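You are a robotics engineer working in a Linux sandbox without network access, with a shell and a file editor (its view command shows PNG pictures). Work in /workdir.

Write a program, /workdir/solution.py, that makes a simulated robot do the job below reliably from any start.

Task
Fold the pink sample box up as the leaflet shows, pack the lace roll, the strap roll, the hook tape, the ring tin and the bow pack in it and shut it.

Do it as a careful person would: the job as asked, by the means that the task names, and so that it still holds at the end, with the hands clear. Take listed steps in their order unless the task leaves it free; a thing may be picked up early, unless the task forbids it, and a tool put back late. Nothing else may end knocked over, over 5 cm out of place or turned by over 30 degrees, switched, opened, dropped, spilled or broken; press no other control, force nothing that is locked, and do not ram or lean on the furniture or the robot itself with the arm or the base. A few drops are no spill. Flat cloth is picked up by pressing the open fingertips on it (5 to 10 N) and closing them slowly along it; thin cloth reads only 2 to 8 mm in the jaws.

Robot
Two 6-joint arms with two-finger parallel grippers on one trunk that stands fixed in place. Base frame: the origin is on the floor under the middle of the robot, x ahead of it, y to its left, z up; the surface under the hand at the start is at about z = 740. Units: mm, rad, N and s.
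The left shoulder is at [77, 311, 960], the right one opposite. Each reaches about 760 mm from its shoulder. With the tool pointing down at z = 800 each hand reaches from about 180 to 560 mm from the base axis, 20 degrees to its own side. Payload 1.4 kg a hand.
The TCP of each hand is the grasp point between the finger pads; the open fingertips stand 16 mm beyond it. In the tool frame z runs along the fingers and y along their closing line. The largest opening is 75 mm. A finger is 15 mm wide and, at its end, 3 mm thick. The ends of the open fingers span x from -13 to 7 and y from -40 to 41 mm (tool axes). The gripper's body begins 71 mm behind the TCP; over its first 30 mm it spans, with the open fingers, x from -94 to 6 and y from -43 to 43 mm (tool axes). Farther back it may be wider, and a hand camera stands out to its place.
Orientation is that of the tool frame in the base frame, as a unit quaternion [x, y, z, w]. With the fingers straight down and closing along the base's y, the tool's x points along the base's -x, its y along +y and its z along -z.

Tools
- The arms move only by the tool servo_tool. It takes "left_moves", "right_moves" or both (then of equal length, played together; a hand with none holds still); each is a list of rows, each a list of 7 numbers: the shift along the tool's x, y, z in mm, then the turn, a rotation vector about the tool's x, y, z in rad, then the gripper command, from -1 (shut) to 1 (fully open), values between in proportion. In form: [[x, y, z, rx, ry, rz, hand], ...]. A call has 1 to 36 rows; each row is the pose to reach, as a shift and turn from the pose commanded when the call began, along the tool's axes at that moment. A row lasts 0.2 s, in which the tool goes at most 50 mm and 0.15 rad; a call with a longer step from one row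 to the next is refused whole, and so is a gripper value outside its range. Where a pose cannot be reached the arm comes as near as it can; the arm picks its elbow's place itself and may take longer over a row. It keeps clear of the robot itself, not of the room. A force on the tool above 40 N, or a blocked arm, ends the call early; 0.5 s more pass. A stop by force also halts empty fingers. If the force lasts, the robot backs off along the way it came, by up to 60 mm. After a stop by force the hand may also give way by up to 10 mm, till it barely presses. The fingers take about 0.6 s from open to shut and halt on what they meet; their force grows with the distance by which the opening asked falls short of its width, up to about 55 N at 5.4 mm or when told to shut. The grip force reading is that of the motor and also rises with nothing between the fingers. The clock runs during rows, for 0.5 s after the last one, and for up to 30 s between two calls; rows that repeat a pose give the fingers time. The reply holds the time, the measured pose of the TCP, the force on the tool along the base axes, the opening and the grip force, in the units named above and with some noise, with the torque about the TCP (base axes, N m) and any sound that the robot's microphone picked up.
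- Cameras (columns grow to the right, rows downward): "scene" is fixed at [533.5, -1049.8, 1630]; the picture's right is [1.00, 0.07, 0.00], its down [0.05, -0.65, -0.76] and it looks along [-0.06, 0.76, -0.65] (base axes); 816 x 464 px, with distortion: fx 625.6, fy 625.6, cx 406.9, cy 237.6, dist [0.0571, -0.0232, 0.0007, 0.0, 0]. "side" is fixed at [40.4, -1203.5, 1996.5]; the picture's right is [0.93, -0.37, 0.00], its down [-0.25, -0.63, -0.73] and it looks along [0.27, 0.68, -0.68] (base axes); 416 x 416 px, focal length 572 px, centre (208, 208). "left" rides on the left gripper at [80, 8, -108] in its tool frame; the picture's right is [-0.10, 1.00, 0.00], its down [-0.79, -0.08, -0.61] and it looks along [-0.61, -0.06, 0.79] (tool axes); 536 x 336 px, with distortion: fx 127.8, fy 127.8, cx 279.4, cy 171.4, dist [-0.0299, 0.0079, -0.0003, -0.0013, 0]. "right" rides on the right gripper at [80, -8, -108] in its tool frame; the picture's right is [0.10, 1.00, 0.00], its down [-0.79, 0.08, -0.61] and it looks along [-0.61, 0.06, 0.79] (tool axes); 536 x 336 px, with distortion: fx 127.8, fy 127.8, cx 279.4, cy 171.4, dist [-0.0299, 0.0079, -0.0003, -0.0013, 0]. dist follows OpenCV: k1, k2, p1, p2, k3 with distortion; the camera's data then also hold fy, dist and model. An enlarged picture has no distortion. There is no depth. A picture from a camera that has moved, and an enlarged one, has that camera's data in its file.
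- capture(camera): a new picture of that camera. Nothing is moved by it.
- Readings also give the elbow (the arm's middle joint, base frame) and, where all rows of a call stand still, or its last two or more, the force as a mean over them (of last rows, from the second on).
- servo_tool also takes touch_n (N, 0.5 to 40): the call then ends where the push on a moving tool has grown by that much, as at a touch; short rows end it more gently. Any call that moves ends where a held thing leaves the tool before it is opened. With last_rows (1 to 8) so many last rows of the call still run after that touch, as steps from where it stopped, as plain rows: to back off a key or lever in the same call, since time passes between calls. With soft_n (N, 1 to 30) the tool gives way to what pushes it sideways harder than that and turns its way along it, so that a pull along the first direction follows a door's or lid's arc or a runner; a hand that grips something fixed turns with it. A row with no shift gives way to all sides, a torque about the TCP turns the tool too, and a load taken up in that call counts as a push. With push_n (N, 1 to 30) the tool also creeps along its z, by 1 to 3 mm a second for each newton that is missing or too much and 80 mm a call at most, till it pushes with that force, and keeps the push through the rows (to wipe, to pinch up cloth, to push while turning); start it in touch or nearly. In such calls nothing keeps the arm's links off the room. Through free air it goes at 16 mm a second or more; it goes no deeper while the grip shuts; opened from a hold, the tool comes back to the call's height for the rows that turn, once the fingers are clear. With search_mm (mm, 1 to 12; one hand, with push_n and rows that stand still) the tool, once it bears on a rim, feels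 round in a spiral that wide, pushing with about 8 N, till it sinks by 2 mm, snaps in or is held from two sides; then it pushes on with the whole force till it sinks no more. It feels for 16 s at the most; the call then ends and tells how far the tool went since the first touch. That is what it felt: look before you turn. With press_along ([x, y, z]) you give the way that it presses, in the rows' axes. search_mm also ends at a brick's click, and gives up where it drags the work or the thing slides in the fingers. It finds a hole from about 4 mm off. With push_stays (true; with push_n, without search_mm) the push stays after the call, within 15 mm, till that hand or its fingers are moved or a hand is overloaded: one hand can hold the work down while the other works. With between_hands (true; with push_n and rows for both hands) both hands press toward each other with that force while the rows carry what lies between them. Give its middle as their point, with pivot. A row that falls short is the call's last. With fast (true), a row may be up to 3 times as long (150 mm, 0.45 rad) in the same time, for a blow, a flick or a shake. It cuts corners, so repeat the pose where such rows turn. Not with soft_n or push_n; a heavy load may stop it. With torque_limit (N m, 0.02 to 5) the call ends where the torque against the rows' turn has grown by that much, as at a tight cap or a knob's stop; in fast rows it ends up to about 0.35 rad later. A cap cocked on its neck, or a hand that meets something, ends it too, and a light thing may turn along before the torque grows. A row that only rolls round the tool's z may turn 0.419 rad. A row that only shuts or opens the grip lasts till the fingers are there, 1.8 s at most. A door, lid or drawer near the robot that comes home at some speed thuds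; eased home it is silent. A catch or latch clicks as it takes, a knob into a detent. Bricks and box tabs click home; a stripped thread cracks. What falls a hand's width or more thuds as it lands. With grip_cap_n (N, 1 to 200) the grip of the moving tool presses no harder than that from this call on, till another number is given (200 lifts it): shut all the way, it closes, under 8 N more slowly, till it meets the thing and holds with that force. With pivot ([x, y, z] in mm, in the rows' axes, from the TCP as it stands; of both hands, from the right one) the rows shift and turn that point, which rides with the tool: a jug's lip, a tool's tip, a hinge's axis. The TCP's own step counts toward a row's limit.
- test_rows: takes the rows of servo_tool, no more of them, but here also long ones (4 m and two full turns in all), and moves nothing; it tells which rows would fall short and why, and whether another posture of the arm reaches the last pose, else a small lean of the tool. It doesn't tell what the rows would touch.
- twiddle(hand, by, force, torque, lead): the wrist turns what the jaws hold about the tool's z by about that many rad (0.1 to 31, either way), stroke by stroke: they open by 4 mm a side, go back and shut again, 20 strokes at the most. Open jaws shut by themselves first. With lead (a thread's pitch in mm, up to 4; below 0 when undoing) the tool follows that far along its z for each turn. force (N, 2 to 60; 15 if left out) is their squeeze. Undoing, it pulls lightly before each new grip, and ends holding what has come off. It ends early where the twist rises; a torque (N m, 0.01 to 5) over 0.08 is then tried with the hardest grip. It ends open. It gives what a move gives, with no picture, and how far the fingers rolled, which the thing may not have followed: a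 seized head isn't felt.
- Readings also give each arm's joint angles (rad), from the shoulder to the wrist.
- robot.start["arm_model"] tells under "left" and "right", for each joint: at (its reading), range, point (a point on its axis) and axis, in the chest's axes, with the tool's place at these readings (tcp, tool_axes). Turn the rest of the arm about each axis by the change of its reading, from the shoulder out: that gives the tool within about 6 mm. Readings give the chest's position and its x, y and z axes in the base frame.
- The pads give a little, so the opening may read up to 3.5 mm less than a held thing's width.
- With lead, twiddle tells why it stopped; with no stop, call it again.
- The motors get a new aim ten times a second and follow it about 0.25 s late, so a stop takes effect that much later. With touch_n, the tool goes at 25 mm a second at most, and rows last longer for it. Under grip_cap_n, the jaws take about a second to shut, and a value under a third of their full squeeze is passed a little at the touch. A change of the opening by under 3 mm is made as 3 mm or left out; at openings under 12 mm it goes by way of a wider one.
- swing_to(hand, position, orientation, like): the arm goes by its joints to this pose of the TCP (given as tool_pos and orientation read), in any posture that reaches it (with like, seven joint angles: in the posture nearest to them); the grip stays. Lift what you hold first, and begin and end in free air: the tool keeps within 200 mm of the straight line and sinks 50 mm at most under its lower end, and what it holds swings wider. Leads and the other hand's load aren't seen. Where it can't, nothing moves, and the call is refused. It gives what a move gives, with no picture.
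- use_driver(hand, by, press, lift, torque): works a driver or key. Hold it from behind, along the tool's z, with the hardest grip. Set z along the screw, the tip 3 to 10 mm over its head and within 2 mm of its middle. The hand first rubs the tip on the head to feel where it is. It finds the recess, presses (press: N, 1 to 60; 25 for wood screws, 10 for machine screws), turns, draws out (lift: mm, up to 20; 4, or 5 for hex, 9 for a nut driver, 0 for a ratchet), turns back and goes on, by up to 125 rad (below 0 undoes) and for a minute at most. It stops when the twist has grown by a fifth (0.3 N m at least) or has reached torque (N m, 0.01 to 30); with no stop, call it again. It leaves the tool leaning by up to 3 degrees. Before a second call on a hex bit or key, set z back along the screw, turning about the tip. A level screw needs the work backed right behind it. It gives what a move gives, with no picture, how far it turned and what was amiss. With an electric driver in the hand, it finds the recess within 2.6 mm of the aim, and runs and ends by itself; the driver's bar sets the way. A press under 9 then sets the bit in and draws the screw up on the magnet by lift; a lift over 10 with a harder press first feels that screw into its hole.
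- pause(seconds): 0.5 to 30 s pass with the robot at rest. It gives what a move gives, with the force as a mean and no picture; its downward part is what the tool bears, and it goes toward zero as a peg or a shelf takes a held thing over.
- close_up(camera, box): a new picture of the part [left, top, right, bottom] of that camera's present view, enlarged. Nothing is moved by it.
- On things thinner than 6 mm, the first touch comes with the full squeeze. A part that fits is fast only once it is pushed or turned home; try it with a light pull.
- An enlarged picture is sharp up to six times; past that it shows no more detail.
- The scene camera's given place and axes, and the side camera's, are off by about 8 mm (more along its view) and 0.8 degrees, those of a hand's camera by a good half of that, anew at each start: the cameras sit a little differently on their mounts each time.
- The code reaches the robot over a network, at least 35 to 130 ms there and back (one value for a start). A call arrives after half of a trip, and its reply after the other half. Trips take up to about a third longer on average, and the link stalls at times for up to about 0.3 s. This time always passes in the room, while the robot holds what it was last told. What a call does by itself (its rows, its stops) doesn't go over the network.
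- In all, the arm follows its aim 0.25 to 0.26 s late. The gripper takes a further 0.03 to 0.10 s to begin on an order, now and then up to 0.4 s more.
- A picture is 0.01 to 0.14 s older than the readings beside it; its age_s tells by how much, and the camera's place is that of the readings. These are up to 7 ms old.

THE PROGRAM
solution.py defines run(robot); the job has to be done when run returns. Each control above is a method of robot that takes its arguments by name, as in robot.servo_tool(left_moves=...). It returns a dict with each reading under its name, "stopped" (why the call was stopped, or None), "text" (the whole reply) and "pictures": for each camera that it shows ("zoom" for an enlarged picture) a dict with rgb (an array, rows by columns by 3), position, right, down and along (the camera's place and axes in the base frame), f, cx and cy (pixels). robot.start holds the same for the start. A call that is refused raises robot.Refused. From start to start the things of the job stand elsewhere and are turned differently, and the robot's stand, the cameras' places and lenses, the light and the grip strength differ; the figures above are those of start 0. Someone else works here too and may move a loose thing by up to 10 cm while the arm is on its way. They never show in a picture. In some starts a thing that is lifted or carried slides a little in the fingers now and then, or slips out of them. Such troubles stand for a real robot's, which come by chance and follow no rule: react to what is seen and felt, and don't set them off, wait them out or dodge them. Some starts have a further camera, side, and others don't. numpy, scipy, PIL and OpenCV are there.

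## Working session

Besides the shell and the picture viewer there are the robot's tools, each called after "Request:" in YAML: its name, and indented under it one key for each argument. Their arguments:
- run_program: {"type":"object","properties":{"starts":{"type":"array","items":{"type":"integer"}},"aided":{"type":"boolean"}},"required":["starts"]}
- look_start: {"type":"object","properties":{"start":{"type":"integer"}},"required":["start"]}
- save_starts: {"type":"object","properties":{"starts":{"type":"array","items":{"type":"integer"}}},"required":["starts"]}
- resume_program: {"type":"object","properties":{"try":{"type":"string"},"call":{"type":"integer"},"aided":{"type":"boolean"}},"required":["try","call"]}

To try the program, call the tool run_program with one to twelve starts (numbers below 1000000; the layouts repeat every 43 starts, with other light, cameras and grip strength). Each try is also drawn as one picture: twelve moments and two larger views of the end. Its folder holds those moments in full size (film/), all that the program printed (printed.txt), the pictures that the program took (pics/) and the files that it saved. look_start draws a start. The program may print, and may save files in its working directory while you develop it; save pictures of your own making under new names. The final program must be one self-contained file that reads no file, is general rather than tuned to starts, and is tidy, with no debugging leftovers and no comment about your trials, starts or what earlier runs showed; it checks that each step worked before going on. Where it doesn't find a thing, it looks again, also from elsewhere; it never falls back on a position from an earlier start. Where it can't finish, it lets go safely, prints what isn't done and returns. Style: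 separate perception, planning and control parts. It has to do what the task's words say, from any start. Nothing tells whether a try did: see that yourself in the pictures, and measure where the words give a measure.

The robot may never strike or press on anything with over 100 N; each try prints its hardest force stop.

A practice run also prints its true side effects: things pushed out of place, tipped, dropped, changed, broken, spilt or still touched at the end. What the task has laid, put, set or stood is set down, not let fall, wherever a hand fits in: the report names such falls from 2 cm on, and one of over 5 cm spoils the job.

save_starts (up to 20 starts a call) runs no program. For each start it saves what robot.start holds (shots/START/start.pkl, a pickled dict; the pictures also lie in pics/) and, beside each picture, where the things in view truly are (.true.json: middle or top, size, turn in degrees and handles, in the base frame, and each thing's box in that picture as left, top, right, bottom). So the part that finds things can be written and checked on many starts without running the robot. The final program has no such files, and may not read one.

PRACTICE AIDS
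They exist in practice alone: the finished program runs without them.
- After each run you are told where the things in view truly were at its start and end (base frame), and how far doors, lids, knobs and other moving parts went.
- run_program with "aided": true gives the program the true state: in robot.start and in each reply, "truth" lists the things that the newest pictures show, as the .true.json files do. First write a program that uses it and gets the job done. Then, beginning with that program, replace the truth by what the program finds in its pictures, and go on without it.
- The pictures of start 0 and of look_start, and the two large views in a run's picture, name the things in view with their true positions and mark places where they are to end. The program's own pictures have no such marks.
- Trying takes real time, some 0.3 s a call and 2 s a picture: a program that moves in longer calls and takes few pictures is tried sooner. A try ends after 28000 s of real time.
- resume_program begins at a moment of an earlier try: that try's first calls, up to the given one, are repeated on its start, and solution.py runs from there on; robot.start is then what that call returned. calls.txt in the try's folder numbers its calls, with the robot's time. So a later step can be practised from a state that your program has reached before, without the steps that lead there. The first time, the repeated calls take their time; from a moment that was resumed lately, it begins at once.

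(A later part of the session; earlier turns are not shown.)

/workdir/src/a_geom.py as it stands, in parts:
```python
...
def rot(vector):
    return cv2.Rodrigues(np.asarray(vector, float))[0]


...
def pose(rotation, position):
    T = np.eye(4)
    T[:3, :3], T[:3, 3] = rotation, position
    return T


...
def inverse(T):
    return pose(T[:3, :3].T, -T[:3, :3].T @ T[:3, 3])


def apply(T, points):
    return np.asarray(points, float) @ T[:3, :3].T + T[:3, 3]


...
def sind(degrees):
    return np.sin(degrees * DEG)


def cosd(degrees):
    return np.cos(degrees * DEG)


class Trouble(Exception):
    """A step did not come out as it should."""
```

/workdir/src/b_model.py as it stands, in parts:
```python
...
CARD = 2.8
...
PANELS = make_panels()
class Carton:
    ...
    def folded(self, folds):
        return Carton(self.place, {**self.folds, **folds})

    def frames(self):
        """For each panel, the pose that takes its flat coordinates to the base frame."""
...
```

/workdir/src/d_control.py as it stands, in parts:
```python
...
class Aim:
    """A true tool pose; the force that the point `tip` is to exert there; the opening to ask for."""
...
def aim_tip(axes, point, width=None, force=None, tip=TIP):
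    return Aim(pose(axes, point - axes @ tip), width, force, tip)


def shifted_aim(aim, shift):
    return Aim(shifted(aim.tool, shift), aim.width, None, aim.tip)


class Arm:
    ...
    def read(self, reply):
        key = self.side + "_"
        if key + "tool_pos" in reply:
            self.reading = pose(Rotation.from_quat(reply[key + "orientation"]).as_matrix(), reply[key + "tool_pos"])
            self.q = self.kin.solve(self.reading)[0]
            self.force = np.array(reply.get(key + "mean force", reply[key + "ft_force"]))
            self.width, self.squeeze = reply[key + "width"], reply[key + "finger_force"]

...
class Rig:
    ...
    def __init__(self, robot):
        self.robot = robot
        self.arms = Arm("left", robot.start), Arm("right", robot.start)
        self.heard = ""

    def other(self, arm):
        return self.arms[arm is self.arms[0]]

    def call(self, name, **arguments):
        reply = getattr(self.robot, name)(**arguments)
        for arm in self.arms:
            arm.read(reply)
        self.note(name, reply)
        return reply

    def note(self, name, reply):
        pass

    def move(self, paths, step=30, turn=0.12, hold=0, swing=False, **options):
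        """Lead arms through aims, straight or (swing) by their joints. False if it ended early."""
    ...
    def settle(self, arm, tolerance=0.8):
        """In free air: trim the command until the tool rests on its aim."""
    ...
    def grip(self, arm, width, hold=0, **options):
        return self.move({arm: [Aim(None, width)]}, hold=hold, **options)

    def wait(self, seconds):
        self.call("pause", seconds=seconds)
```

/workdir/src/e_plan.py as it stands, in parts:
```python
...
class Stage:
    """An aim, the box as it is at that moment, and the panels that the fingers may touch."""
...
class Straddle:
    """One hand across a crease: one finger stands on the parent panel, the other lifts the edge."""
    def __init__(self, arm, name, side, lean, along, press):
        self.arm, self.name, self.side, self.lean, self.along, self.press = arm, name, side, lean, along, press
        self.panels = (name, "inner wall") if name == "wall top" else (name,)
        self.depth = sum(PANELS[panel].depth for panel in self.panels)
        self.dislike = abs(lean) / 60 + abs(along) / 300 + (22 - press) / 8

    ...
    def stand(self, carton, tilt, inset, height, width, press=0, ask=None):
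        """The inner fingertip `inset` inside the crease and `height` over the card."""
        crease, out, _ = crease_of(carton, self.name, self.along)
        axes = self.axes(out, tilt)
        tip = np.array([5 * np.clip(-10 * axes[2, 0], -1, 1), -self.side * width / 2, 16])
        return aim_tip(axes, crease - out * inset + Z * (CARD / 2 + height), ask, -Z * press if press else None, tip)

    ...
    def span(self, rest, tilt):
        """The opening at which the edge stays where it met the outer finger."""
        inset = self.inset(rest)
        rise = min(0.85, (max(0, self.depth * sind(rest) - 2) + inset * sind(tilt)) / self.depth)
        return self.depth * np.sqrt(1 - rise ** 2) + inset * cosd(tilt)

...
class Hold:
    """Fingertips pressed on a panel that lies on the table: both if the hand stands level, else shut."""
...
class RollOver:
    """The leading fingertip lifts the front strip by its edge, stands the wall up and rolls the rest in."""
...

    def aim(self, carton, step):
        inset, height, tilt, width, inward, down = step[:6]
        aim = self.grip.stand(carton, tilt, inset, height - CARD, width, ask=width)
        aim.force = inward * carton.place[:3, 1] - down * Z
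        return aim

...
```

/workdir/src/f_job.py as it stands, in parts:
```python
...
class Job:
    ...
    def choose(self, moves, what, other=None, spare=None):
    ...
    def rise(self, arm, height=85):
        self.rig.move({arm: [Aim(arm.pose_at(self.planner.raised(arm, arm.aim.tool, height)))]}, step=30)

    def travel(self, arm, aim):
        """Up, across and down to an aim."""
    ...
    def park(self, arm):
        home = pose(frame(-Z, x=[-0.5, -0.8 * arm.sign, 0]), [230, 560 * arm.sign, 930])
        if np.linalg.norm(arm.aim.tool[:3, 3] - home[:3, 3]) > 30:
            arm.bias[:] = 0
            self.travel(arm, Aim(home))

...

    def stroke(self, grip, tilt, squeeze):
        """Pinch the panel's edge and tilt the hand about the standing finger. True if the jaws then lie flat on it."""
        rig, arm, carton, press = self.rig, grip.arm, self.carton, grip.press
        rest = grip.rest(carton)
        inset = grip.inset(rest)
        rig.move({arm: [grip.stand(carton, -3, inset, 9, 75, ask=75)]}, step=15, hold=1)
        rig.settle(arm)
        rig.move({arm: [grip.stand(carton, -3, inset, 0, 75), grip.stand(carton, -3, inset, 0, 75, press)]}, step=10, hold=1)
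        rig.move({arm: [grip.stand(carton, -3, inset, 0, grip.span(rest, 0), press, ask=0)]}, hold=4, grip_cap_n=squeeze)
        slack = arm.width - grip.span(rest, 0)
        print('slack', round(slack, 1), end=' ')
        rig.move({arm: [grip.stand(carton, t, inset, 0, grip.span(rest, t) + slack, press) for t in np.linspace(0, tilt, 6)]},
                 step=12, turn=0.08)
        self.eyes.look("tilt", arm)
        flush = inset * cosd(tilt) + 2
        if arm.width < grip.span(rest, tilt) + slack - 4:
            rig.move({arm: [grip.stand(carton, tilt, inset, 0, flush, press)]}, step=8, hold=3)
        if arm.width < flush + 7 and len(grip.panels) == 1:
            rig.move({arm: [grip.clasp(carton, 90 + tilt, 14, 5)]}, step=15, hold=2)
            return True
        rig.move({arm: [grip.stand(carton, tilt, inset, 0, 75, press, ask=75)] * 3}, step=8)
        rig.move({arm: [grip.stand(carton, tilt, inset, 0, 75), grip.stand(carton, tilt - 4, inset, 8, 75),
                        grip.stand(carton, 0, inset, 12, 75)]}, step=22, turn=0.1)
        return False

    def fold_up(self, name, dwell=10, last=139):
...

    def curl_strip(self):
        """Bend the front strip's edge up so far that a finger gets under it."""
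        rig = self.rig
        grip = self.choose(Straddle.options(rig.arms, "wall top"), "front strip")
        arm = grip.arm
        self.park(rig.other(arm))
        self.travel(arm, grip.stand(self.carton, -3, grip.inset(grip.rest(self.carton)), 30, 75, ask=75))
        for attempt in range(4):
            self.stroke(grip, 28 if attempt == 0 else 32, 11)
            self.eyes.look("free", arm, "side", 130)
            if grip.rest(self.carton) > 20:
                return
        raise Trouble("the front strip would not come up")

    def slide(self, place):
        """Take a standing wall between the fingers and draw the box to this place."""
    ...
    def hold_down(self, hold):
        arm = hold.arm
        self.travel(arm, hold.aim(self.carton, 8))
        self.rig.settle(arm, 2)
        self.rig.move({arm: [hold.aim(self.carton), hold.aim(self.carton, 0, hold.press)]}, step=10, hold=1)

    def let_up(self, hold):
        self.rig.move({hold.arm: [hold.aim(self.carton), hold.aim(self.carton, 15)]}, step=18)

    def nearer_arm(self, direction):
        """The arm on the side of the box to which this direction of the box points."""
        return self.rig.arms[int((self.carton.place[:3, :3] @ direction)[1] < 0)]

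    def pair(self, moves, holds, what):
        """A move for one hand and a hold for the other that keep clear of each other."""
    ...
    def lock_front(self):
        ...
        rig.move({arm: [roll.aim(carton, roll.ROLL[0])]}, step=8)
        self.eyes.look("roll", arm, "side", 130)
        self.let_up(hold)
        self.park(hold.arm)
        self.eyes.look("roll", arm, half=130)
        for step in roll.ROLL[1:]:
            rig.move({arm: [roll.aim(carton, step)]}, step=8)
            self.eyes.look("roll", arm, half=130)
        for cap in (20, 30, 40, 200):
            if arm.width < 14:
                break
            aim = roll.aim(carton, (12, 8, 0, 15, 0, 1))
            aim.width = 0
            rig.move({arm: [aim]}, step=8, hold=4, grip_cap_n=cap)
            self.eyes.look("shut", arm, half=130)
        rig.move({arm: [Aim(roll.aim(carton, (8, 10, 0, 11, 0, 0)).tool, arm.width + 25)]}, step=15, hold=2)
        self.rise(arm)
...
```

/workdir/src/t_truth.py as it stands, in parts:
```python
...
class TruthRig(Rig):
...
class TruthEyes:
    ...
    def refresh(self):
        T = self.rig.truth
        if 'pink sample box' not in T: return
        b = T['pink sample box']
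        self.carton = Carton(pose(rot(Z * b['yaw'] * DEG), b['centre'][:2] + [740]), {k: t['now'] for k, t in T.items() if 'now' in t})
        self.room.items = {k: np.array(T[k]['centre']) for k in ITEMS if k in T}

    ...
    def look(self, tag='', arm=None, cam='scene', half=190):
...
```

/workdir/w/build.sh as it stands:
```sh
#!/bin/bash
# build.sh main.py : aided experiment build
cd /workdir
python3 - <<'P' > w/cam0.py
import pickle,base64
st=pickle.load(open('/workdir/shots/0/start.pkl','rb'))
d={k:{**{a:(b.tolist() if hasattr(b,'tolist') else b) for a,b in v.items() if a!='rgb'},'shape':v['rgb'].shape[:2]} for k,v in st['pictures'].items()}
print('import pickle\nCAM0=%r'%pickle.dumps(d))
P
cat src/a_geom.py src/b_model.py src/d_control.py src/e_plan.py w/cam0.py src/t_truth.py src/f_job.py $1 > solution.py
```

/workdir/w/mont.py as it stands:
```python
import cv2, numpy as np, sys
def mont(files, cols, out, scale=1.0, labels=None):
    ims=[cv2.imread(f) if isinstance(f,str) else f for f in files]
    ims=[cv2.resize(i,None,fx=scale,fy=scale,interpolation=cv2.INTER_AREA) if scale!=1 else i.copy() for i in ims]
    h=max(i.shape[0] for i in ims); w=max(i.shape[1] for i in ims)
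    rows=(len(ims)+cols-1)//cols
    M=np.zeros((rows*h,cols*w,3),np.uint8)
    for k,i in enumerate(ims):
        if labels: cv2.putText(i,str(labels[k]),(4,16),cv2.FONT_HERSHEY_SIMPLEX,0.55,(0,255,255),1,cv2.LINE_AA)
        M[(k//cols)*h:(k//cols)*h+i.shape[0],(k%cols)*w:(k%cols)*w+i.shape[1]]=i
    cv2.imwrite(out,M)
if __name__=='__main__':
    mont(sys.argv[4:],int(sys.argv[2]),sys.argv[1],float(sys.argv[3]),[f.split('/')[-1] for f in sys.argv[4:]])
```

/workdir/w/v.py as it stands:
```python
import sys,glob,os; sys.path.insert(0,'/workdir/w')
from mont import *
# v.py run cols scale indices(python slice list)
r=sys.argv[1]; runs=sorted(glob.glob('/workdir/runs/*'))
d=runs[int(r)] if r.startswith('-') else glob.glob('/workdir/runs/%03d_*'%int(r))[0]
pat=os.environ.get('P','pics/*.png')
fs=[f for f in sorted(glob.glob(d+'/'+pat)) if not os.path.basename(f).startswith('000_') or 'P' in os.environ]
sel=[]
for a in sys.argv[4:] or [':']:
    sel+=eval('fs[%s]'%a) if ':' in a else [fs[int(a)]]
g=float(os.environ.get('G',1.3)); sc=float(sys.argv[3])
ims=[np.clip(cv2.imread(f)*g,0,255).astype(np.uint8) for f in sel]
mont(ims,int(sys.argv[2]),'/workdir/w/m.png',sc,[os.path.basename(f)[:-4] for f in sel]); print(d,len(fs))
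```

Request:
resume_program:
  try: "037_start0"
  call: 373
  aided: true

```text
start 0: the program ran to its end; ended at 611 s after 41 calls; force stops 0; side effects: none; picture: runs/039_start0/film.png
truly, at the start (base frame, mm): pink sample box middle [466.0, 69.0, 741.0], turned -167.0 degrees; lace roll middle [466.0, 343.0, 752.0], turned 137.0 degrees; pink sample box inside top [467.0, 67.0, 743.0], turned -167.0 degrees; strap roll middle [613.0, 293.0, 749.0], turned 169.0 degrees; hook tape middle [696.0, -281.0, 754.0], turned 41.0 degrees; ring tin middle [546.0, -323.0, 750.0], turned -33.0 degrees; bow pack middle [530.0, -407.0, 751.0], turned -65.0 degrees; pink sample box right lid wing middle [400.0, -158.0, 741.0], turned to 0.0 degrees (shut 90.0, open 0.0); pink sample box right back ear middle [368.0, -60.0, 741.0], turned to 0.0 degrees (shut 90.0, open 0.0); pink sample box lid middle [511.0, -130.0, 741.0], turned to 0.0 degrees (shut 90.0, open 0.0); pink sample box lid flap middle [532.0, -222.0, 741.0], turned to 0.0 degrees (shut 90.0, open 0.0); pink sample box back wall middle [489.0, -33.0, 741.0], turned to -0.0 degrees (shut 90.0, open 0.0); pink sample box right side middle [345.0, 41.0, 741.0], turned to 0.0 degrees (shut 90.0, open 0.0); pink sample box inner wall middle [432.0, 220.0, 741.0], turned to 0.0 degrees (shut 90.0, open 0.0); pink sample box left lid wing middle [623.0, -107.0, 741.0], turned to 0.0 degrees (shut 90.0, open 0.0); pink sample box wall top middle [438.0, 196.0, 741.0], turned to -0.0 degrees (shut 90.0, open 0.0)
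truly, at the end (base frame, mm): pink sample box middle [390.0, 8.0, 742.0], turned 177.0 degrees; lace roll middle [466.0, 343.0, 752.0], turned 137.0 degrees; pink sample box inside top [390.0, 6.0, 743.0], turned 177.0 degrees; strap roll middle [613.0, 293.0, 749.0], turned 169.0 degrees; hook tape middle [696.0, -281.0, 754.0], turned 41.0 degrees; ring tin middle [546.0, -323.0, 750.0], turned -33.0 degrees; bow pack middle [530.0, -407.0, 751.0], turned -65.0 degrees; pink sample box lid flap middle [376.0, -289.0, 742.0], turned to 0.1 degrees (shut 90.0, open 0.0); pink sample box right lid wing middle [267.0, -193.0, 742.0], turned to 0.0 degrees (shut 90.0, open 0.0); pink sample box lid middle [381.0, -195.0, 741.0], turned to 0.0 degrees (shut 90.0, open 0.0)
truly, parts that move: pink sample box right lid wing turns from 90 (shut) to 0 (open) degrees: 0 at the start, 0 to 0 on the way, 0 at the end; pink sample box right back ear turns from 90 (shut) to 0 (open) degrees: 0 at the start, 0 to 79.8 on the way, 79.6 at the end; pink sample box lid turns from 90 (shut) to 0 (open) degrees: 0 at the start, 0 to 0.1 on the way, 0 at the end; pink sample box lid flap turns from 90 (shut) to 0 (open) degrees: 0 at the start, 0 to 0.1 on the way, 0.1 at the end; pink sample box back wall turns from 90 (shut) to 0 (open) degrees: -0 at the start, -0.2 to 0.3 on the way, -0 at the end; pink sample box right side turns from 90 (shut) to 0 (open) degrees: 0 at the start, 0 to 88.8 on the way, 88.8 at the end; pink sample box inner wall turns from 90 (shut) to 0 (open) degrees: 0 at the start, 0 to 108.7 on the way, 98 at the end; pink sample box left lid wing turns from 90 (shut) to 0 (open) degrees: 0 at the start, 0 to 0 on the way, 0 at the end
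11 shut [  1. -63.  23.] F[ 1. -0. -0.] w9.8/9 rs=88 rfe=90 rbe=80 ls=88 lfe=90 lbe=80 fw=90 wt=70 iw=109 | box 390 9 742 178 
     [89.8, 69.6, 108.7]
14 push [  2. -71.   4.] F[-2.  1. 11.] w8.5/36 rs=89 ls=89 wt=77 iw=104 | box 390 11 741 177 
     [90.2, 76.9, 103.6]
17 push [  0. -69.   4.] F[-3.  2. 22.] w8.5/35  | box 389 11 741 177 
     [90.0, 76.9, 103.5]
21 open [  2. -71.   8.] F[-1.  0. -1.] w29.5/0 wt=76 iw=102 | box 391 11 742 177 
     [89.5, 76.4, 102.4]
25 shut [  2. -63.  27.] F[-0.  1. -0.] w9.3/10 iw=104 | box 391 8 742 177 
     [89.7, 76.4, 103.9]
NOTE 26 ['heard: click, click']
28 push [  1. -71.  24.] F[-0. -0. 18.] w9.3/12 wt=80 iw=100 | box 391 8 742 177 
     [89.6, 80.5, 99.9]
31 push [ -1. -71.   5.] F[-1.  1. 21.] w9.3/11 wt=82 iw=99 | box 392 8 741 177 
     [90.1, 81.6, 98.9]
35 open [  1. -72.  10.] F[ 0.  0. -1.] w30.1/0 fw=89 wt=81 iw=98 | box 390 8 742 177 
     [89.4, 81.0, 98.0]
41 done [ 192. -541.  175.] F[-1. -1. -1.] w30.1/0  | box 390 8 742 177 
     [89.4, 81.0, 98.0]
```

```bash
cd /workdir; python3 - <<'E'
p='src/d_control.py'; s=open(p).read()
s=s.replace('''        self.heard = ""
''','''        self.clicks = 0
''')
s=s.replace('''        self.note(name, reply)
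''','''        self.clicks += sum(line.count("click") for line in reply["text"].splitlines() if line.startswith("heard"))
        self.note(name, reply)
''')
open(p,'w').write(s)
p='src/e_plan.py'; s=open(p).read()
s=s.replace('''        self.arm, self.name, self.side, self.lean, self.along, self.press = arm, name, side, lean, along, press
''','''        self.arm, self.name, self.side, self.lean, self.along = arm, name, side, lean, along
        self.effort = 1.3 if name == "lid flap" else 1.08 if "wing" in name else 1      # short, wide panels are stiffer
        self.press = press * self.effort
''')
open(p,'w').write(s)
p='src/f_job.py'; s=open(p).read()
s=s.replace("hold=4, grip_cap_n=squeeze)","hold=4, grip_cap_n=squeeze * grip.effort)")
a=s.index('        for cap in (20, 30, 40, 200)')
s=s[:a]+'''        clicks = rig.clicks
        for cap in (25, 40, 200):
            if arm.width > 14:
                rig.move({arm: [roll.aim(carton, (12, 10, 0, 15, 0, 1), ask=0)]}, step=8, hold=4, grip_cap_n=cap)
                self.eyes.look("shut", arm, half=130)
        if arm.width > 14:
            raise Trouble("the inner wall would not go home")
        self.seat_tabs(roll, carton, clicks)

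    def seat_tabs(self, roll, carton, clicks):
        """Stroke the double wall downward in a light grip until its tabs click, then press on its top."""
        rig, arm = self.rig, roll.arm
        for attempt in range(4):
            rig.move({arm: [roll.aim(carton, (8, 12, 0, 10, 0, 0), ask=28)] * 2 + [roll.aim(carton, (17, 32, 0, 28, 0, 0))]}, step=15, hold=1)
            rig.grip(arm, 0, hold=4, grip_cap_n=10 + 2 * attempt)
            rig.move({arm: [roll.aim(carton, (8, 12, 0, 10, 0, 22), ask=0)]}, step=8, hold=3)
            self.eyes.look("drag", arm, half=130)
            if rig.clicks >= clicks + 2:
                break
        rig.move({arm: [roll.aim(carton, (8, 8, 0, 10, 0, 0), ask=0), roll.aim(carton, (17, 8, 0, 28, 0, 0))]}, step=15, hold=1)
        self.press_top(roll, carton)

    def press_top(self, roll, carton):
        rig, arm = self.rig, roll.arm
        rig.move({arm: [roll.aim(carton, (17, 62, 0, 28, 0, 0))]}, step=20)
        carton = self.eyes.look("up", arm, half=130)
        rig.move({arm: [roll.aim(carton, (3, 58, 0, 0, 0, 0))]}, step=15, hold=3, grip_cap_n=10)
        rig.settle(arm)
        rig.move({arm: [roll.aim(carton, (3, 48, 0, 0, 0, 0)), roll.aim(carton, (3, 48, 0, 0, 0, 22))]}, step=8, hold=3)
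        self.eyes.look("press", arm, half=130)
        rig.move({arm: [roll.aim(carton, (3, 48, 0, 0, 0, 0)), roll.aim(carton, (3, 80, 0, 0, 0, 0))]}, step=20)
        self.eyes.look("done", arm, half=130)
'''
open(p,'w').write(s)
p='src/e_plan.py'; s=open(p).read()
s=s.replace('''    def aim(self, carton, step):
        inset, height, tilt, width, inward, down = step[:6]
        aim = self.grip.stand(carton, tilt, inset, height - CARD, width, ask=width)''','''    def aim(self, carton, step, ask=None):
        inset, height, tilt, width, inward, down = step[:6]
        aim = self.grip.stand(carton, tilt, inset, height - CARD, width, ask=width if ask is None else ask)''')
open(p,'w').write(s)
E
cat > w/x1.py <<'E'
def run(robot):
    rig=TruthRig(robot); job=Job(rig,TruthEyes(rig)); job.eyes.look(); job.eyes.look(cam='side')
    for k,v in {'left front ear':90,'left side':89,'right side':89,'right front ear':90,'left back ear':81,'right back ear':81,'wall top':81,'front wall':90,'inner wall':98}.items(): rig.truth.setdefault(k,{'now':v})
    job.eyes.refresh(); job.eyes.hand=True
    arm=job.nearer_arm(-Y); roll=RollOver(arm,1,0,0)
    job.travel(arm, roll.aim(job.carton,(17,62,0,28,0,0))); job.press_top(roll,job.carton)
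    job.slide(pose(rot(Z*np.pi),[430,30,740]))
    job.eyes.focus=170
    for n in ('right lid wing','left lid wing','lid flap'): job.fold_up(n)
    job.park(rig.arms[1]); job.eyes.look('end')
E
w/build.sh w/x1.py;  tail -1 runs/039_start0/calls.txt
```

```text
414 610.9 s close_up
```

Request:
resume_program:
  try: "039_start0"
  call: 414
  aided: true

```text
start 0: the program ran to its end; ended at 807 s after 129 calls; force stops 0; side effects: none; picture: runs/040_start0/film.png
truly, at the start (base frame, mm): pink sample box middle [466.0, 69.0, 741.0], turned -167.0 degrees; lace roll middle [466.0, 343.0, 752.0], turned 137.0 degrees; pink sample box inside top [467.0, 67.0, 743.0], turned -167.0 degrees; strap roll middle [613.0, 293.0, 749.0], turned 169.0 degrees; hook tape middle [696.0, -281.0, 754.0], turned 41.0 degrees; ring tin middle [546.0, -323.0, 750.0], turned -33.0 degrees; bow pack middle [530.0, -407.0, 751.0], turned -65.0 degrees; pink sample box right lid wing middle [400.0, -158.0, 741.0], turned to 0.0 degrees (shut 90.0, open 0.0); pink sample box right back ear middle [368.0, -60.0, 741.0], turned to 0.0 degrees (shut 90.0, open 0.0); pink sample box lid middle [511.0, -130.0, 741.0], turned to 0.0 degrees (shut 90.0, open 0.0); pink sample box lid flap middle [532.0, -222.0, 741.0], turned to 0.0 degrees (shut 90.0, open 0.0); pink sample box back wall middle [489.0, -33.0, 741.0], turned to -0.0 degrees (shut 90.0, open 0.0); pink sample box right side middle [345.0, 41.0, 741.0], turned to 0.0 degrees (shut 90.0, open 0.0); pink sample box inner wall middle [432.0, 220.0, 741.0], turned to 0.0 degrees (shut 90.0, open 0.0); pink sample box left lid wing middle [623.0, -107.0, 741.0], turned to 0.0 degrees (shut 90.0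, open 0.0); pink sample box wall top middle [438.0, 196.0, 741.0], turned to -0.0 degrees (shut 90.0, open 0.0)
truly, at the end (base frame, mm): pink sample box middle [422.0, 21.0, 742.0], turned -180.0 degrees; lace roll middle [466.0, 343.0, 752.0], turned 137.0 degrees; pink sample box inside top [422.0, 19.0, 743.0], turned -180.0 degrees; strap roll middle [613.0, 293.0, 749.0], turned 169.0 degrees; hook tape middle [696.0, -281.0, 754.0], turned 41.0 degrees; ring tin middle [546.0, -323.0, 750.0], turned -33.0 degrees; bow pack middle [530.0, -407.0, 751.0], turned -65.0 degrees; pink sample box lid flap middle [423.0, -261.0, 760.0], turned to 83.8 degrees (shut 90.0, open 0.0); pink sample box right lid wing middle [309.0, -186.0, 742.0], turned to 0.7 degrees (shut 90.0, open 0.0)
truly, parts that move: pink sample box right lid wing turns from 90 (shut) to 0 (open) degrees: 0 at the start, 0 to 0.8 on the way, 0.7 at the end; pink sample box right back ear turns from 90 (shut) to 0 (open) degrees: 0 at the start, 0 to 79.8 on the way, 79.6 at the end; pink sample box lid turns from 90 (shut) to 0 (open) degrees: 0 at the start, 0 to 0.1 on the way, 0 at the end; pink sample box lid flap turns from 90 (shut) to 0 (open) degrees: 0 at the start, 0 to 151.4 on the way, 83.8 at the end; pink sample box back wall turns from 90 (shut) to 0 (open) degrees: -0 at the start, -0.2 to 0.3 on the way, -0 at the end; pink sample box right side turns from 90 (shut) to 0 (open) degrees: 0 at the start, 0 to 88.8 on the way, 88.8 at the end; pink sample box inner wall turns from 90 (shut) to 0 (open) degrees: 0 at the start, 0 to 108.7 on the way, 95.7 at the end; pink sample box left lid wing turns from 90 (shut) to 0 (open) degrees: 0 at the start, 0 to 7.8 on the way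, 7.8 at the end
7 up [  2. -62.  66.] F[-0.  0.  0.] w27.1/0 rs=89 rfe=90 rbe=80 ls=89 lfe=90 lbe=80 fw=89 wt=81 iw=98 | box 390 8 742 177 
14 press [ -3. -76.  50.] F[-1.  1. 23.] w0.0/6 wt=83 iw=96 | box 390 8 742 177 
17 done [ -1. -79.  81.] F[ 4. -2. -0.] w0.0/7  | box 390 8 742 177 
plan slide right {} {}
31 slid [101.   1.  85.] F[ 3.  2. -0.] w25.3/0  | box 428 32 742 180 
plan right lid wing right {'side': -1, 'lean': 24, 'along': 25, 'effort': 1.08, 'press': 21.060000000000002, 'panels': ('right lid wing',)} {'reach': 1.0, 'lead': 0.1, 'trunk': 0.1}
slack -2.2 42 tilt [ 54. 185.   4.] F[ 2.  2. 22.] w20.4/0 rlw=1 | box 426 31 742 180 
46 flush [ 70. 188.   8.] F[-2. -2.  0.] w0.0/42  | box 421 28 742 179 
49 over [ 71. 188.   8.] F[ 1. -0.  6.] w0.0/42  | box 420 27 742 179 
54 done [ 93. 189.  71.] F[-0.  1. -1.] w25.1/0  | box 415 24 741 178 
plan left lid wing right {'side': -1, 'lean': 12, 'along': 12.5, 'effort': 1.08, 'press': 21.060000000000002, 'panels': ('left lid wing',)} {'lead': 0.7}
slack -1.4 66 tilt [-71. 228.   8.] F[ 1.  2. 24.] w37.6/0 llw=8 | box 417 25 742 178 
70 flush [-75. 230.   8.] F[3. 1. 3.] w0.0/11  | box 419 26 742 179 
73 over [-74. 230.   8.] F[2. 1. 7.] w0.0/11  | box 423 25 742 180 
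NOTE 76 ['right hand out of reach, approached as far as the arm can: row 5 (row 5: joint 4 at its end (1 is at the shoulder); short by 12.0 mm and 0.017 rad)']
78 done [-90. 229.  58.] F[-3. -2.  2.] w25.1/0  | box 425 25 742 -180 
plan lid flap right {'side': -1, 'lean': -6, 'along': 28.0, 'effort': 1.3, 'press': 28.6, 'panels': ('lid flap',)} {'lead': 0.1}
slack -1.5 90 tilt [ 28. 257.   7.] F[ 3.  3. 32.] w55.0/12 lf=46 | box 425 23 742 -180 
94 free [ 28. 251.  14.] F[-3. -0. -1.] w75.0/0 lf=19 | box 425 23 742 -180 
slack 7.6 100 tilt [ 27. 253.   8.] F[-1. -0. 32.] w47.2/10 lf=74 | box 426 21 742 -180 
105 free [ 29. 251.  15.] F[-3. -0. -2.] w75.0/0 lf=40 | box 426 21 741 -180 
slack -5.4 113 tilt [ 25. 249.   5.] F[ 2.  3. 31.] w13.0/5 lf=151 | box 426 19 742 -180 
117 flush [ 23. 271.  16.] F[0. 1. 4.] w2.5/19 lf=123 | box 426 19 742 180 
120 over [ 24. 267.  14.] F[1. 2. 6.] w2.4/27 lf=138 | box 426 19 742 180 
125 done [ 24. 287.  73.] F[-2. -0. -2.] w25.3/0 lf=84 | box 422 21 742 -180 
129 end   | box 422 21 742 -180
```

```bash
cd /workdir; python3 w/v.py 40 4 0.48 '8:' 
```

```text
/workdir/runs/040_start0 44
```

View /workdir/w/m.png

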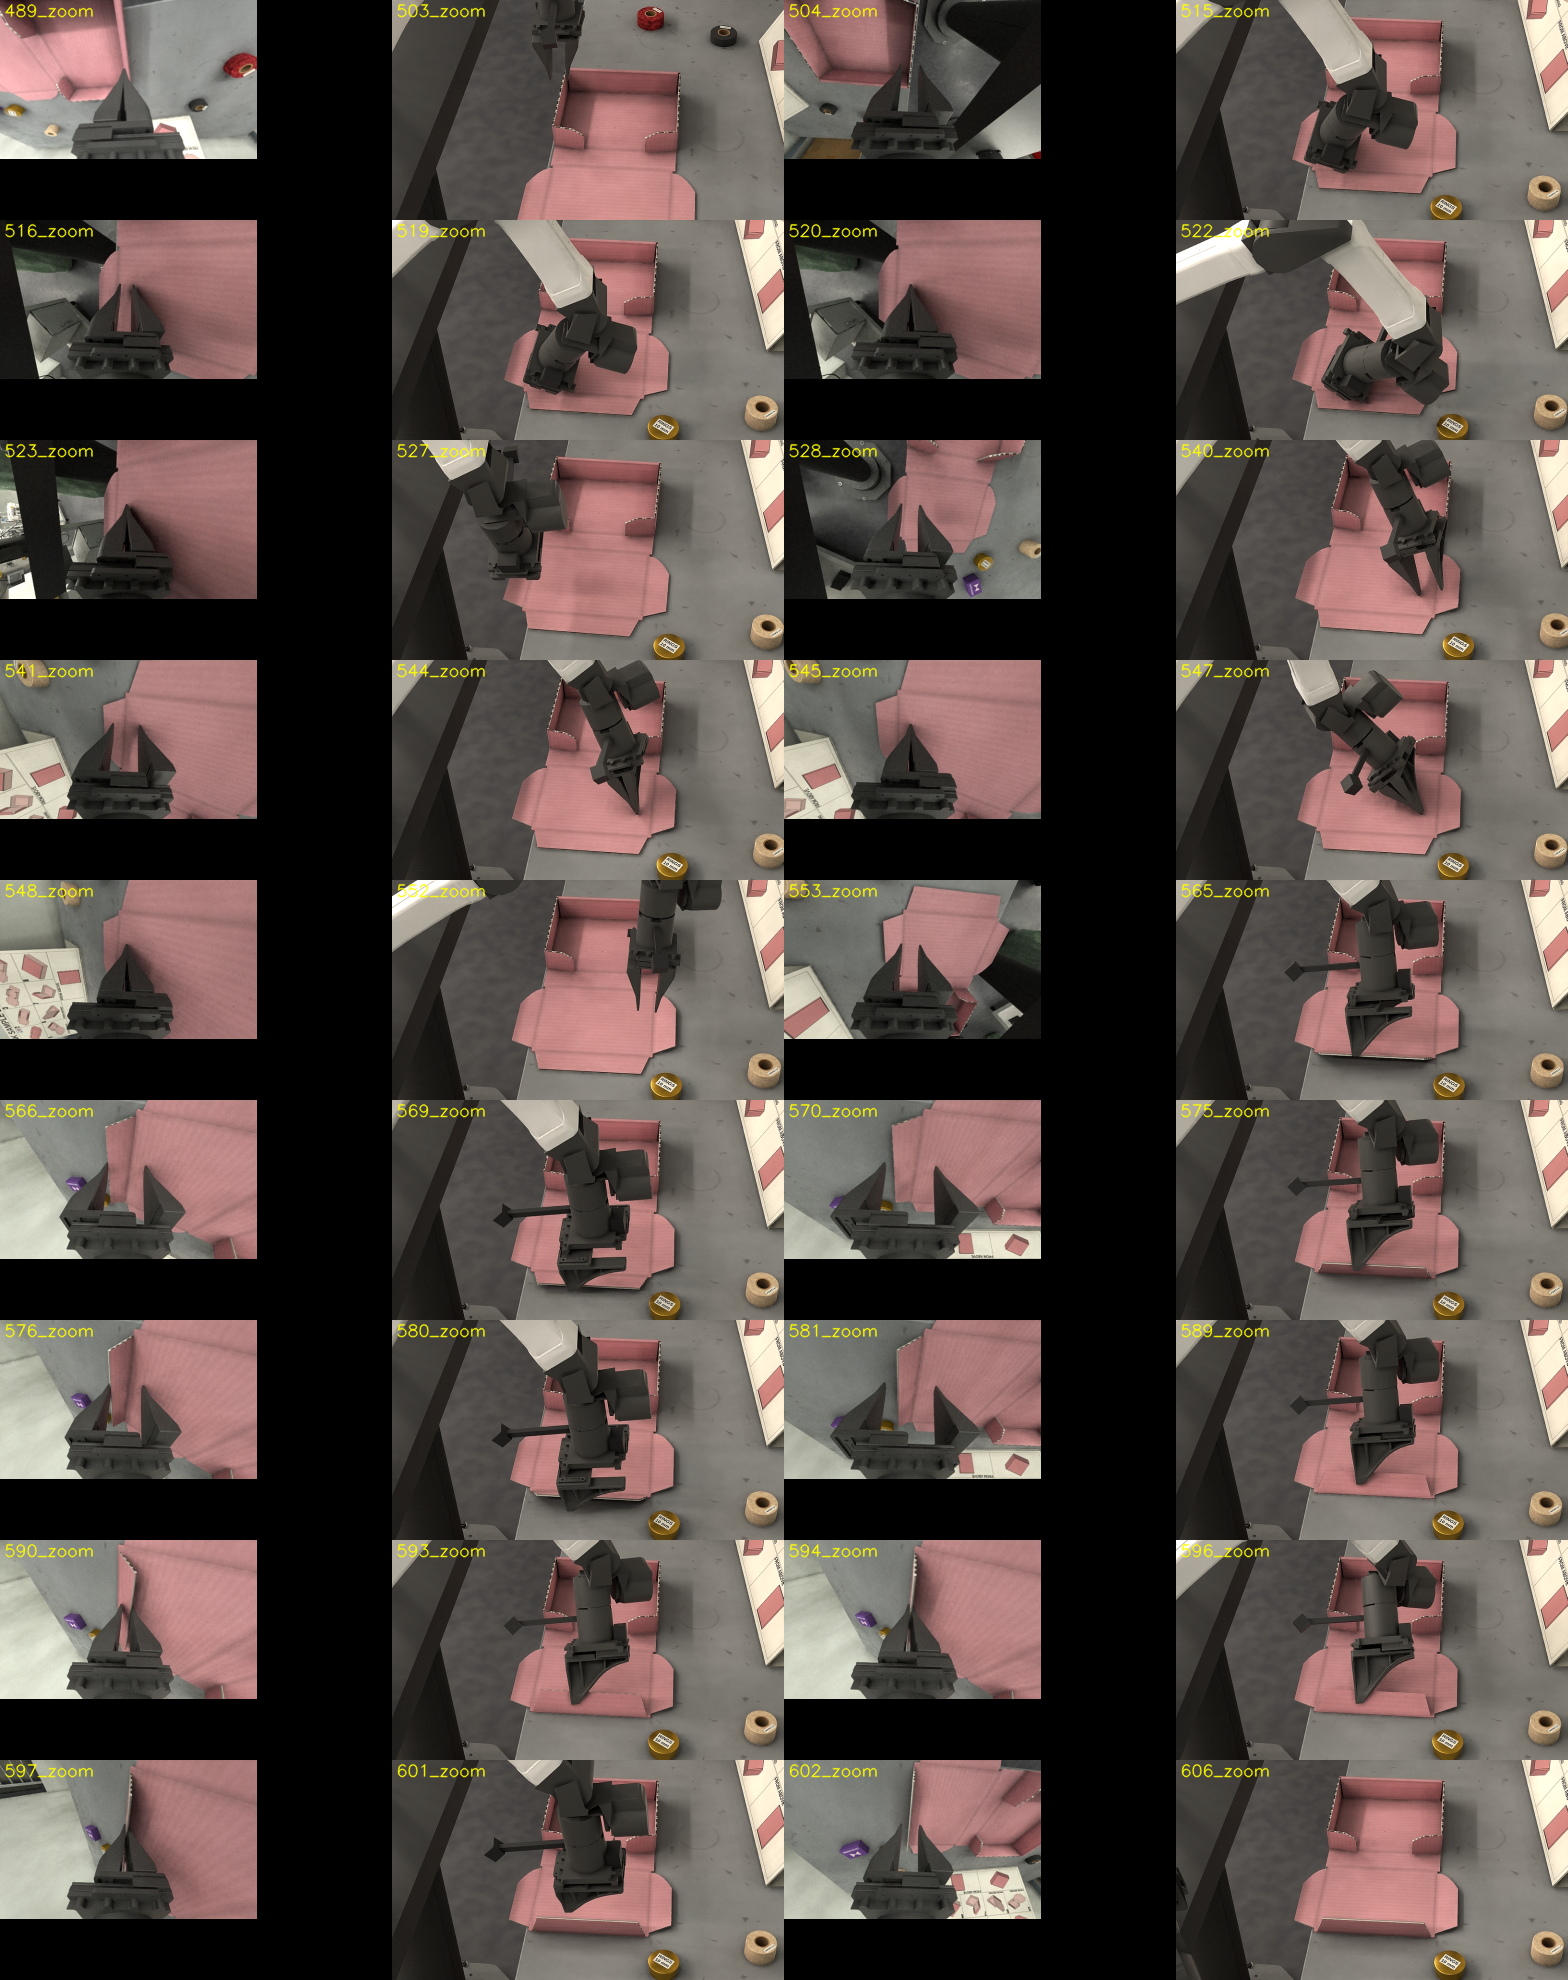

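```bash
cd /workdir; python3 - <<'E'
p='src/f_job.py'; s=open(p).read()
a=s.index('    def stroke(self'); b=s.index('    def curl_strip')
s=s[:a]+'''    def stroke(self, grip, tilt, squeeze, dip=3):
        """Pinch the panel's edge and tilt the hand about the standing finger. True if the jaws then lie flat on it."""
        rig, arm, carton, press = self.rig, grip.arm, self.carton, grip.press
        rest = grip.rest(carton)
        inset = grip.inset(rest)
        rig.move({arm: [grip.stand(carton, -dip, inset, 6 + dip, 75, ask=75)]}, step=15, hold=1)
        rig.settle(arm)
        rig.move({arm: [grip.stand(carton, -dip, inset, 0, 75), grip.stand(carton, -dip, inset, 0, 75, press)]}, step=10, hold=1)
        rig.move({arm: [grip.stand(carton, -dip, inset, 0, grip.span(rest, 0), press, ask=0)]}, hold=4, grip_cap_n=squeeze * grip.effort)
        slack = arm.width - grip.span(rest, 0)
        print('slack', round(slack, 1), end=' ')
        if slack < -12:
            tilt = 0
        else:
            rig.move({arm: [grip.stand(carton, t, inset, 0, grip.span(rest, t) + slack, press) for t in np.linspace(0, tilt, 8)]},
                     step=12, turn=0.08)
            self.eyes.look("tilt", arm)
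        flush = inset * cosd(tilt) + 2
        if tilt and rest > 14 and len(grip.panels) == 1:
            if arm.width < grip.span(rest, tilt) + slack - 4:
                rig.move({arm: [grip.stand(carton, tilt, inset, 0, flush, press)]}, step=8, hold=3)
            if 1.5 < arm.width < flush + 7:
                rig.move({arm: [grip.clasp(carton, 90 + tilt, 14, 5)]}, step=15, hold=3)
                if 1.2 < arm.width < 5:
                    return True
        rig.move({arm: [grip.stand(carton, tilt, inset, 0, 75, press, ask=75)] * 3}, step=8)
        rig.move({arm: [grip.stand(carton, tilt, inset, 0, 75), grip.stand(carton, tilt - 4, inset, 8, 75),
                        grip.stand(carton, 0, inset, 12, 75)]}, step=22, turn=0.1)
        return False

    def fold_up(self, name, dwell=10, last=139):
        rig = self.rig
        grip = self.choose(Straddle.options(rig.arms, name), name)
        arm = grip.arm
        self.park(rig.other(arm))
        self.travel(arm, grip.stand(self.carton, -3, grip.inset(self.carton.folds[name]), 30, 75, ask=75))
        for attempt in range(7):
            rest = self.carton.folds[name]
            if self.stroke(grip, 26 if rest < 8 else 32, 11 if rest < 24 else 12, dip=3 + 2 * min(attempt, 2) * (rest < 4)):
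                break
            self.eyes.look("free", arm)
        else:
            raise Trouble("the %s would not come up" % name)
        carton = self.eyes.look("flush", arm)
        rig.move({arm: [grip.clasp(carton, 125, 14, 5, ask=0), grip.clasp(carton, last, 14, 5)]}, step=12, turn=0.1, hold=2, grip_cap_n=30)
        self.eyes.look("over", arm)
        rig.wait(dwell)
        rig.move({arm: [grip.clasp(carton, a, 14, p) for a, p in ((120, 4), (100, 2), (88, 0))]}, step=12, turn=0.1)
        rig.move({arm: [grip.clasp(carton, 88, 14, ask=25), grip.clasp(carton, 88, 14), grip.clasp(carton, 88, 60)]}, step=20)
        self.eyes.look("done", arm)

'''+s[b:]
s+='''
    def crease_lid(self):
        """Lift the lid by its flap so far that it stays off the table."""
        rig, arm = self.rig, self.nearer_arm(Y)
        spots = [(x, y) for x in (-30, 0, 30) for y in (10, 40)]
        _, lift, hold = self.pair(FlapLift.options(arm), Hold.options(rig.other(arm), spots, 12, (-20, 0, 20)), "lid")
        self.park(arm)
        self.hold_down(hold)
        carton = self.eyes.look()
        self.travel(arm, shifted_aim(lift.aim(carton, 0, 30), Z * 45))
        rig.settle(arm, 1.5)
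        rig.move({arm: [lift.aim(carton, 0)]}, step=15, hold=1)
        rig.grip(arm, 0, hold=3, grip_cap_n=20)
        self.eyes.look("grip", arm)
        rig.move({arm: [lift.aim(carton, angle) for angle in np.linspace(0, lift.TOP, 7)]}, step=18, hold=5)
        self.eyes.look("lifted", arm)
        rig.move({arm: [lift.aim(carton, angle) for angle in np.linspace(lift.TOP, 18, 5)]}, step=22)
        rig.grip(arm, 25, hold=2)
        rig.move({arm: [shifted_aim(arm.aim, -35 * arm.aim.tool[:3, 2])]}, step=20)
        self.let_up(hold)
        self.rise(hold.arm)
        self.eyes.look("done", arm)

    def stand_lid(self):
        """Push the back wall upright and let it sink back to where it rests."""
        rig, arm = self.rig, self.nearer_arm(Y)
        spots = [(x, y) for x in (-20, 0, 20) for y in (-30, -10)]
        _, push, hold = self.pair(LidPush.options(arm, LidPush.RAISE), Hold.options(rig.other(arm), spots, 14, (-25, 0, 25)), "back wall")
        self.park(arm)
        self.hold_down(hold)
        carton = self.eyes.look()
        steps = push.from_rest(carton)
        self.travel(arm, shifted_aim(push.aim(carton, steps[0]), carton.place[:3, 1] * 25))
        for step in steps:
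            rig.move({arm: [push.aim(carton, step)]}, step=14)
            self.eyes.look("push", arm)
        rig.wait(10)
        rig.move({arm: [push.aim(carton, step) for step in push.RAISE[:2:-1]]}, step=20)
        rig.move({arm: [shifted_aim(arm.aim, carton.place[:3, 1] * 40)]}, step=20)
        self.let_up(hold)
        self.rise(hold.arm)
        self.eyes.look("done", arm)
'''
open(p,'w').write(s)
p='src/e_plan.py'; s=open(p).read()
s=s.replace("self.dislike = abs(lean) / 60 + abs(along) / 300","self.dislike = abs(lean) / 60 + (lean / 24) ** 2 + abs(along) / 300")
s+='''

class FlapLift:
    """The standing flap between the fingers, carried up along the lid's arc."""

    TOP = 56

    def __init__(self, arm, side, lean, along):
        self.arm, self.grip = arm, Straddle(arm, "lid flap", side, lean, along, 22)
        self.dislike = abs(lean) / 60 + abs(along) / 200

    @staticmethod
    def raised(carton, angle):
        return carton.folded({"back wall": 0.57 * angle, "lid": 0.43 * angle})

    def aim(self, carton, angle, ask=None):
        flat = self.raised(carton, 0)
        clasp = self.grip.clasp(flat, min(88, carton.folds["lid flap"]) - angle / 8, 14, ask=ask)
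        T = self.raised(carton, angle).frames()["lid"]
        return Aim(T @ inverse(flat.frames()["lid"]) @ clasp.tool, ask, T[:3, 2] * min(1, angle / 30))

    def stages(self, carton):
        return [Stage(self.aim(carton, a), self.raised(carton, a), ("lid flap",), 20) for a in (0, self.TOP / 2, self.TOP)]

    @staticmethod
    def options(arm):
        return [FlapLift(arm, side, lean, along) for side in (1, -1) for lean in range(-24, 25, 8) for along in (-40, 0, 40)]


class LidPush:
    """Shut fingers under the lid's front corner, then on its outer face ever nearer to the hinge."""

    # back wall's fold, lid's fold, the tip's distance from the hinge (0: under the corner), tilt, push, extra push down
    RAISE = [(8, 4, 0, -30, 0.3, 0), (17, 13, 0, -30, 0.8, 0), (26, 19, 0, -30, 1, 0), (35, 25, 131, -30, 1.3, 0),
             (48, 32, 125, -30, 1.5, 0), (62, 33, 95, -30, 2, 0.5), (78, 27, 62, -30, 3, 1.5), (90, 25, 45, -28, 4, 2)]
    SHUT = [(90, 45, 48, -24, 4.5, 1), (90, 60, 55, -22, 4.5, 0), (90, 72, 62, -20, 4.5, 0)]

    def __init__(self, arm, side, lean, along, steps):
        self.arm, self.grip, self.steps = arm, Straddle(arm, "back wall", side, lean, along, 22), steps
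        self.dislike = abs(lean) / 60 + abs(along) / 100

    @staticmethod
    def state(carton, step):
        return carton.folded({"back wall": step[0], "lid": step[1]})

    def aim(self, carton, step):
        distance, tilt, push, down = step[2:]
        T, out = self.state(carton, step).frames()["lid"], carton.place[:3, 1]
        lid = PANELS["lid"]
        point = apply(T, [self.grip.along, lid.crease[1] + (distance or lid.depth), 0])
        if not distance:
            point = point + 22 * (out * sind(tilt) - Z * cosd(tilt))
        axes = self.grip.axes(out, tilt)
        return aim_tip(axes, point, 0, push * T[:3, 2] - down * Z, [0, -3 * self.grip.side, 16])

    def from_rest(self, carton):
        """The steps from where the lid rests now."""
        wall, lid = carton.folds["back wall"], carton.folds["lid"]
        first = (wall, lid, 0 if wall + lid < 60 else 131, -30, 0, 0)
        return [first] + [step for step in self.steps if step[0] + step[1] > wall + lid + 8]

    def stages(self, carton):
        steps = self.from_rest(carton)
        return [Stage(self.aim(carton, step), self.state(carton, step), ("lid", "lid flap", "back wall")) for step in steps[::-2] + steps[:1]]

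    @staticmethod
    def options(arm, steps):
        return [LidPush(arm, side, lean, along, steps) for side in (1, -1) for lean in range(-24, 25, 8) for along in (-25, 0, 25)]
'''
open(p,'w').write(s)
E
cat > w/x1.py <<'E'
def run(robot):
    rig=TruthRig(robot); job=Job(rig,TruthEyes(rig)); job.eyes.look(); job.eyes.look(cam='side')
    for k,v in {'left front ear':90,'left side':89,'right side':89,'right front ear':90,'left back ear':81,'right back ear':81,'wall top':81,'front wall':90,'inner wall':98}.items(): rig.truth.setdefault(k,{'now':v})
    job.eyes.refresh(); job.eyes.hand=True
    job.eyes.focus=120
    for n in ('right lid wing','left lid wing'): job.fold_up(n)
    job.park(rig.arms[1]); job.eyes.look('end')
    job.crease_lid(); job.stand_lid()
    job.park(rig.arms[0]); job.park(rig.arms[1]); job.eyes.look('end')
E
w/build.sh w/x1.py;  tail -1 runs/040_start0/calls.txt; sed -e 's/^    for n in.*//' w/x1.py > w/x3.py; w/build.sh w/x3.py; python3 w/mock.py 0 'box=(422,21,-180),rs=89,ls=89,rfe=90,lfe=90,rbe=80,lbe=80,fw=90,wt=83,iw=96,lf=84,rlw=80,llw=80,bw=8,lid=4' 2>&1 | grep -E "plan|rror|route|cpu|File"; w/build.sh w/x1.py
```

```text
543 807.4 s close_up
plan lid 1.2 right {'grip': <<run_path>.Straddle object at 0x7f8d7fb09a90>}
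plan lid 1.2 left {'spot': (-30, 10), 'turn': 60, 'lean': 12, 'tilt': 0, 'press': 12, 'width': 60}
plan back wall 1.4 right {'grip': <<run_path>.Straddle object at 0x7f8d7fb0ab70>, 'steps': [(8, 4, 0, -30, 0.3, 0), (17, 13, 0, -30, 0.8, 0), (26, 19, 0, -30, 1, 0), (35, 25, 131, -30, 1.3, 0), (48, 32, 125, -30, 1.5, 0), (62, 33, 95, -30, 2, 0.5), (78, 27, 62, -30, 3, 1.5), (90, 25, 45, -28, 4, 2)]}
plan back wall 1.4 left {'spot': (-20, -10), 'turn': 30, 'lean': 12, 'tilt': 25, 'press': 14, 'width': 0}
cpu 8.874266624450684
```

Request:
resume_program:
  try: "040_start0"
  call: 543
  aided: true

```text
start 0: the program crashed; ended at 808 s after 2 calls; force stops 0; side effects: none; picture: runs/041_start0/film.png
truly, at the start (base frame, mm): pink sample box middle [466.0, 69.0, 741.0], turned -167.0 degrees; lace roll middle [466.0, 343.0, 752.0], turned 137.0 degrees; pink sample box inside top [467.0, 67.0, 743.0], turned -167.0 degrees; strap roll middle [613.0, 293.0, 749.0], turned 169.0 degrees; hook tape middle [696.0, -281.0, 754.0], turned 41.0 degrees; ring tin middle [546.0, -323.0, 750.0], turned -33.0 degrees; bow pack middle [530.0, -407.0, 751.0], turned -65.0 degrees; pink sample box right lid wing middle [400.0, -158.0, 741.0], turned to 0.0 degrees (shut 90.0, open 0.0); pink sample box right back ear middle [368.0, -60.0, 741.0], turned to 0.0 degrees (shut 90.0, open 0.0); pink sample box lid middle [511.0, -130.0, 741.0], turned to 0.0 degrees (shut 90.0, open 0.0); pink sample box lid flap middle [532.0, -222.0, 741.0], turned to 0.0 degrees (shut 90.0, open 0.0); pink sample box back wall middle [489.0, -33.0, 741.0], turned to -0.0 degrees (shut 90.0, open 0.0); pink sample box right side middle [345.0, 41.0, 741.0], turned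 to 0.0 degrees (shut 90.0, open 0.0); pink sample box inner wall middle [432.0, 220.0, 741.0], turned to 0.0 degrees (shut 90.0, open 0.0); pink sample box left lid wing middle [623.0, -107.0, 741.0], turned to 0.0 degrees (shut 90.0, open 0.0); pink sample box wall top middle [438.0, 196.0, 741.0], turned to -0.0 degrees (shut 90.0, open 0.0)
truly, at the end (base frame, mm): pink sample box middle [422.0, 21.0, 742.0], turned -180.0 degrees; lace roll middle [466.0, 343.0, 752.0], turned 137.0 degrees; pink sample box inside top [422.0, 19.0, 743.0], turned -180.0 degrees; strap roll middle [613.0, 293.0, 749.0], turned 169.0 degrees; hook tape middle [696.0, -281.0, 754.0], turned 41.0 degrees; ring tin middle [546.0, -323.0, 750.0], turned -33.0 degrees; bow pack middle [530.0, -407.0, 751.0], turned -65.0 degrees; pink sample box lid flap middle [423.0, -261.0, 760.0], turned to 83.8 degrees (shut 90.0, open 0.0); pink sample box right lid wing middle [309.0, -186.0, 742.0], turned to 0.7 degrees (shut 90.0, open 0.0)
truly, parts that move: pink sample box right lid wing turns from 90 (shut) to 0 (open) degrees: 0 at the start, 0 to 0.8 on the way, 0.7 at the end; pink sample box right back ear turns from 90 (shut) to 0 (open) degrees: 0 at the start, 0 to 79.6 on the way, 79.6 at the end; pink sample box lid turns from 90 (shut) to 0 (open) degrees: 0 at the start, 0 to 0 on the way, 0 at the end; pink sample box lid flap turns from 90 (shut) to 0 (open) degrees: 0 at the start, 0 to 151.4 on the way, 83.8 at the end; pink sample box back wall turns from 90 (shut) to 0 (open) degrees: -0 at the start, -0.1 to -0 on the way, -0 at the end; pink sample box right side turns from 90 (shut) to 0 (open) degrees: 0 at the start, 0 to 88.8 on the way, 88.8 at the end;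 pink sample box inner wall turns from 90 (shut) to 0 (open) degrees: 0 at the start, 0 to 98 on the way, 95.7 at the end; pink sample box left lid wing turns from 90 (shut) to 0 (open) degrees: 0 at the start, 0 to 7.8 on the way, 7.8 at the end
plan right lid wing right {'side': -1, 'lean': 30, 'along': 0, 'effort': 1.08, 'press': 23.76, 'panels': ('right lid wing',)} {'reach': 0.8, 'lead': 0.2, 'card': 17.0, 'table': 0.5, 'trunk': 0.1}
Traceback (most recent call last):
  File "solution.py", line 1161, in run
    for n in ('right lid wing','left lid wing'): job.fold_up(n)
                                                 ~~~~~~~~~~~^^^
  File "solution.py", line 945, in fold_up
    grip = self.choose(Straddle.options(rig.arms, name), name)
  File "solution.py", line 887, in choose
    raise Trouble("no clear posture for the " + what)
<run_path>.Trouble: no clear posture for the right lid wing
```

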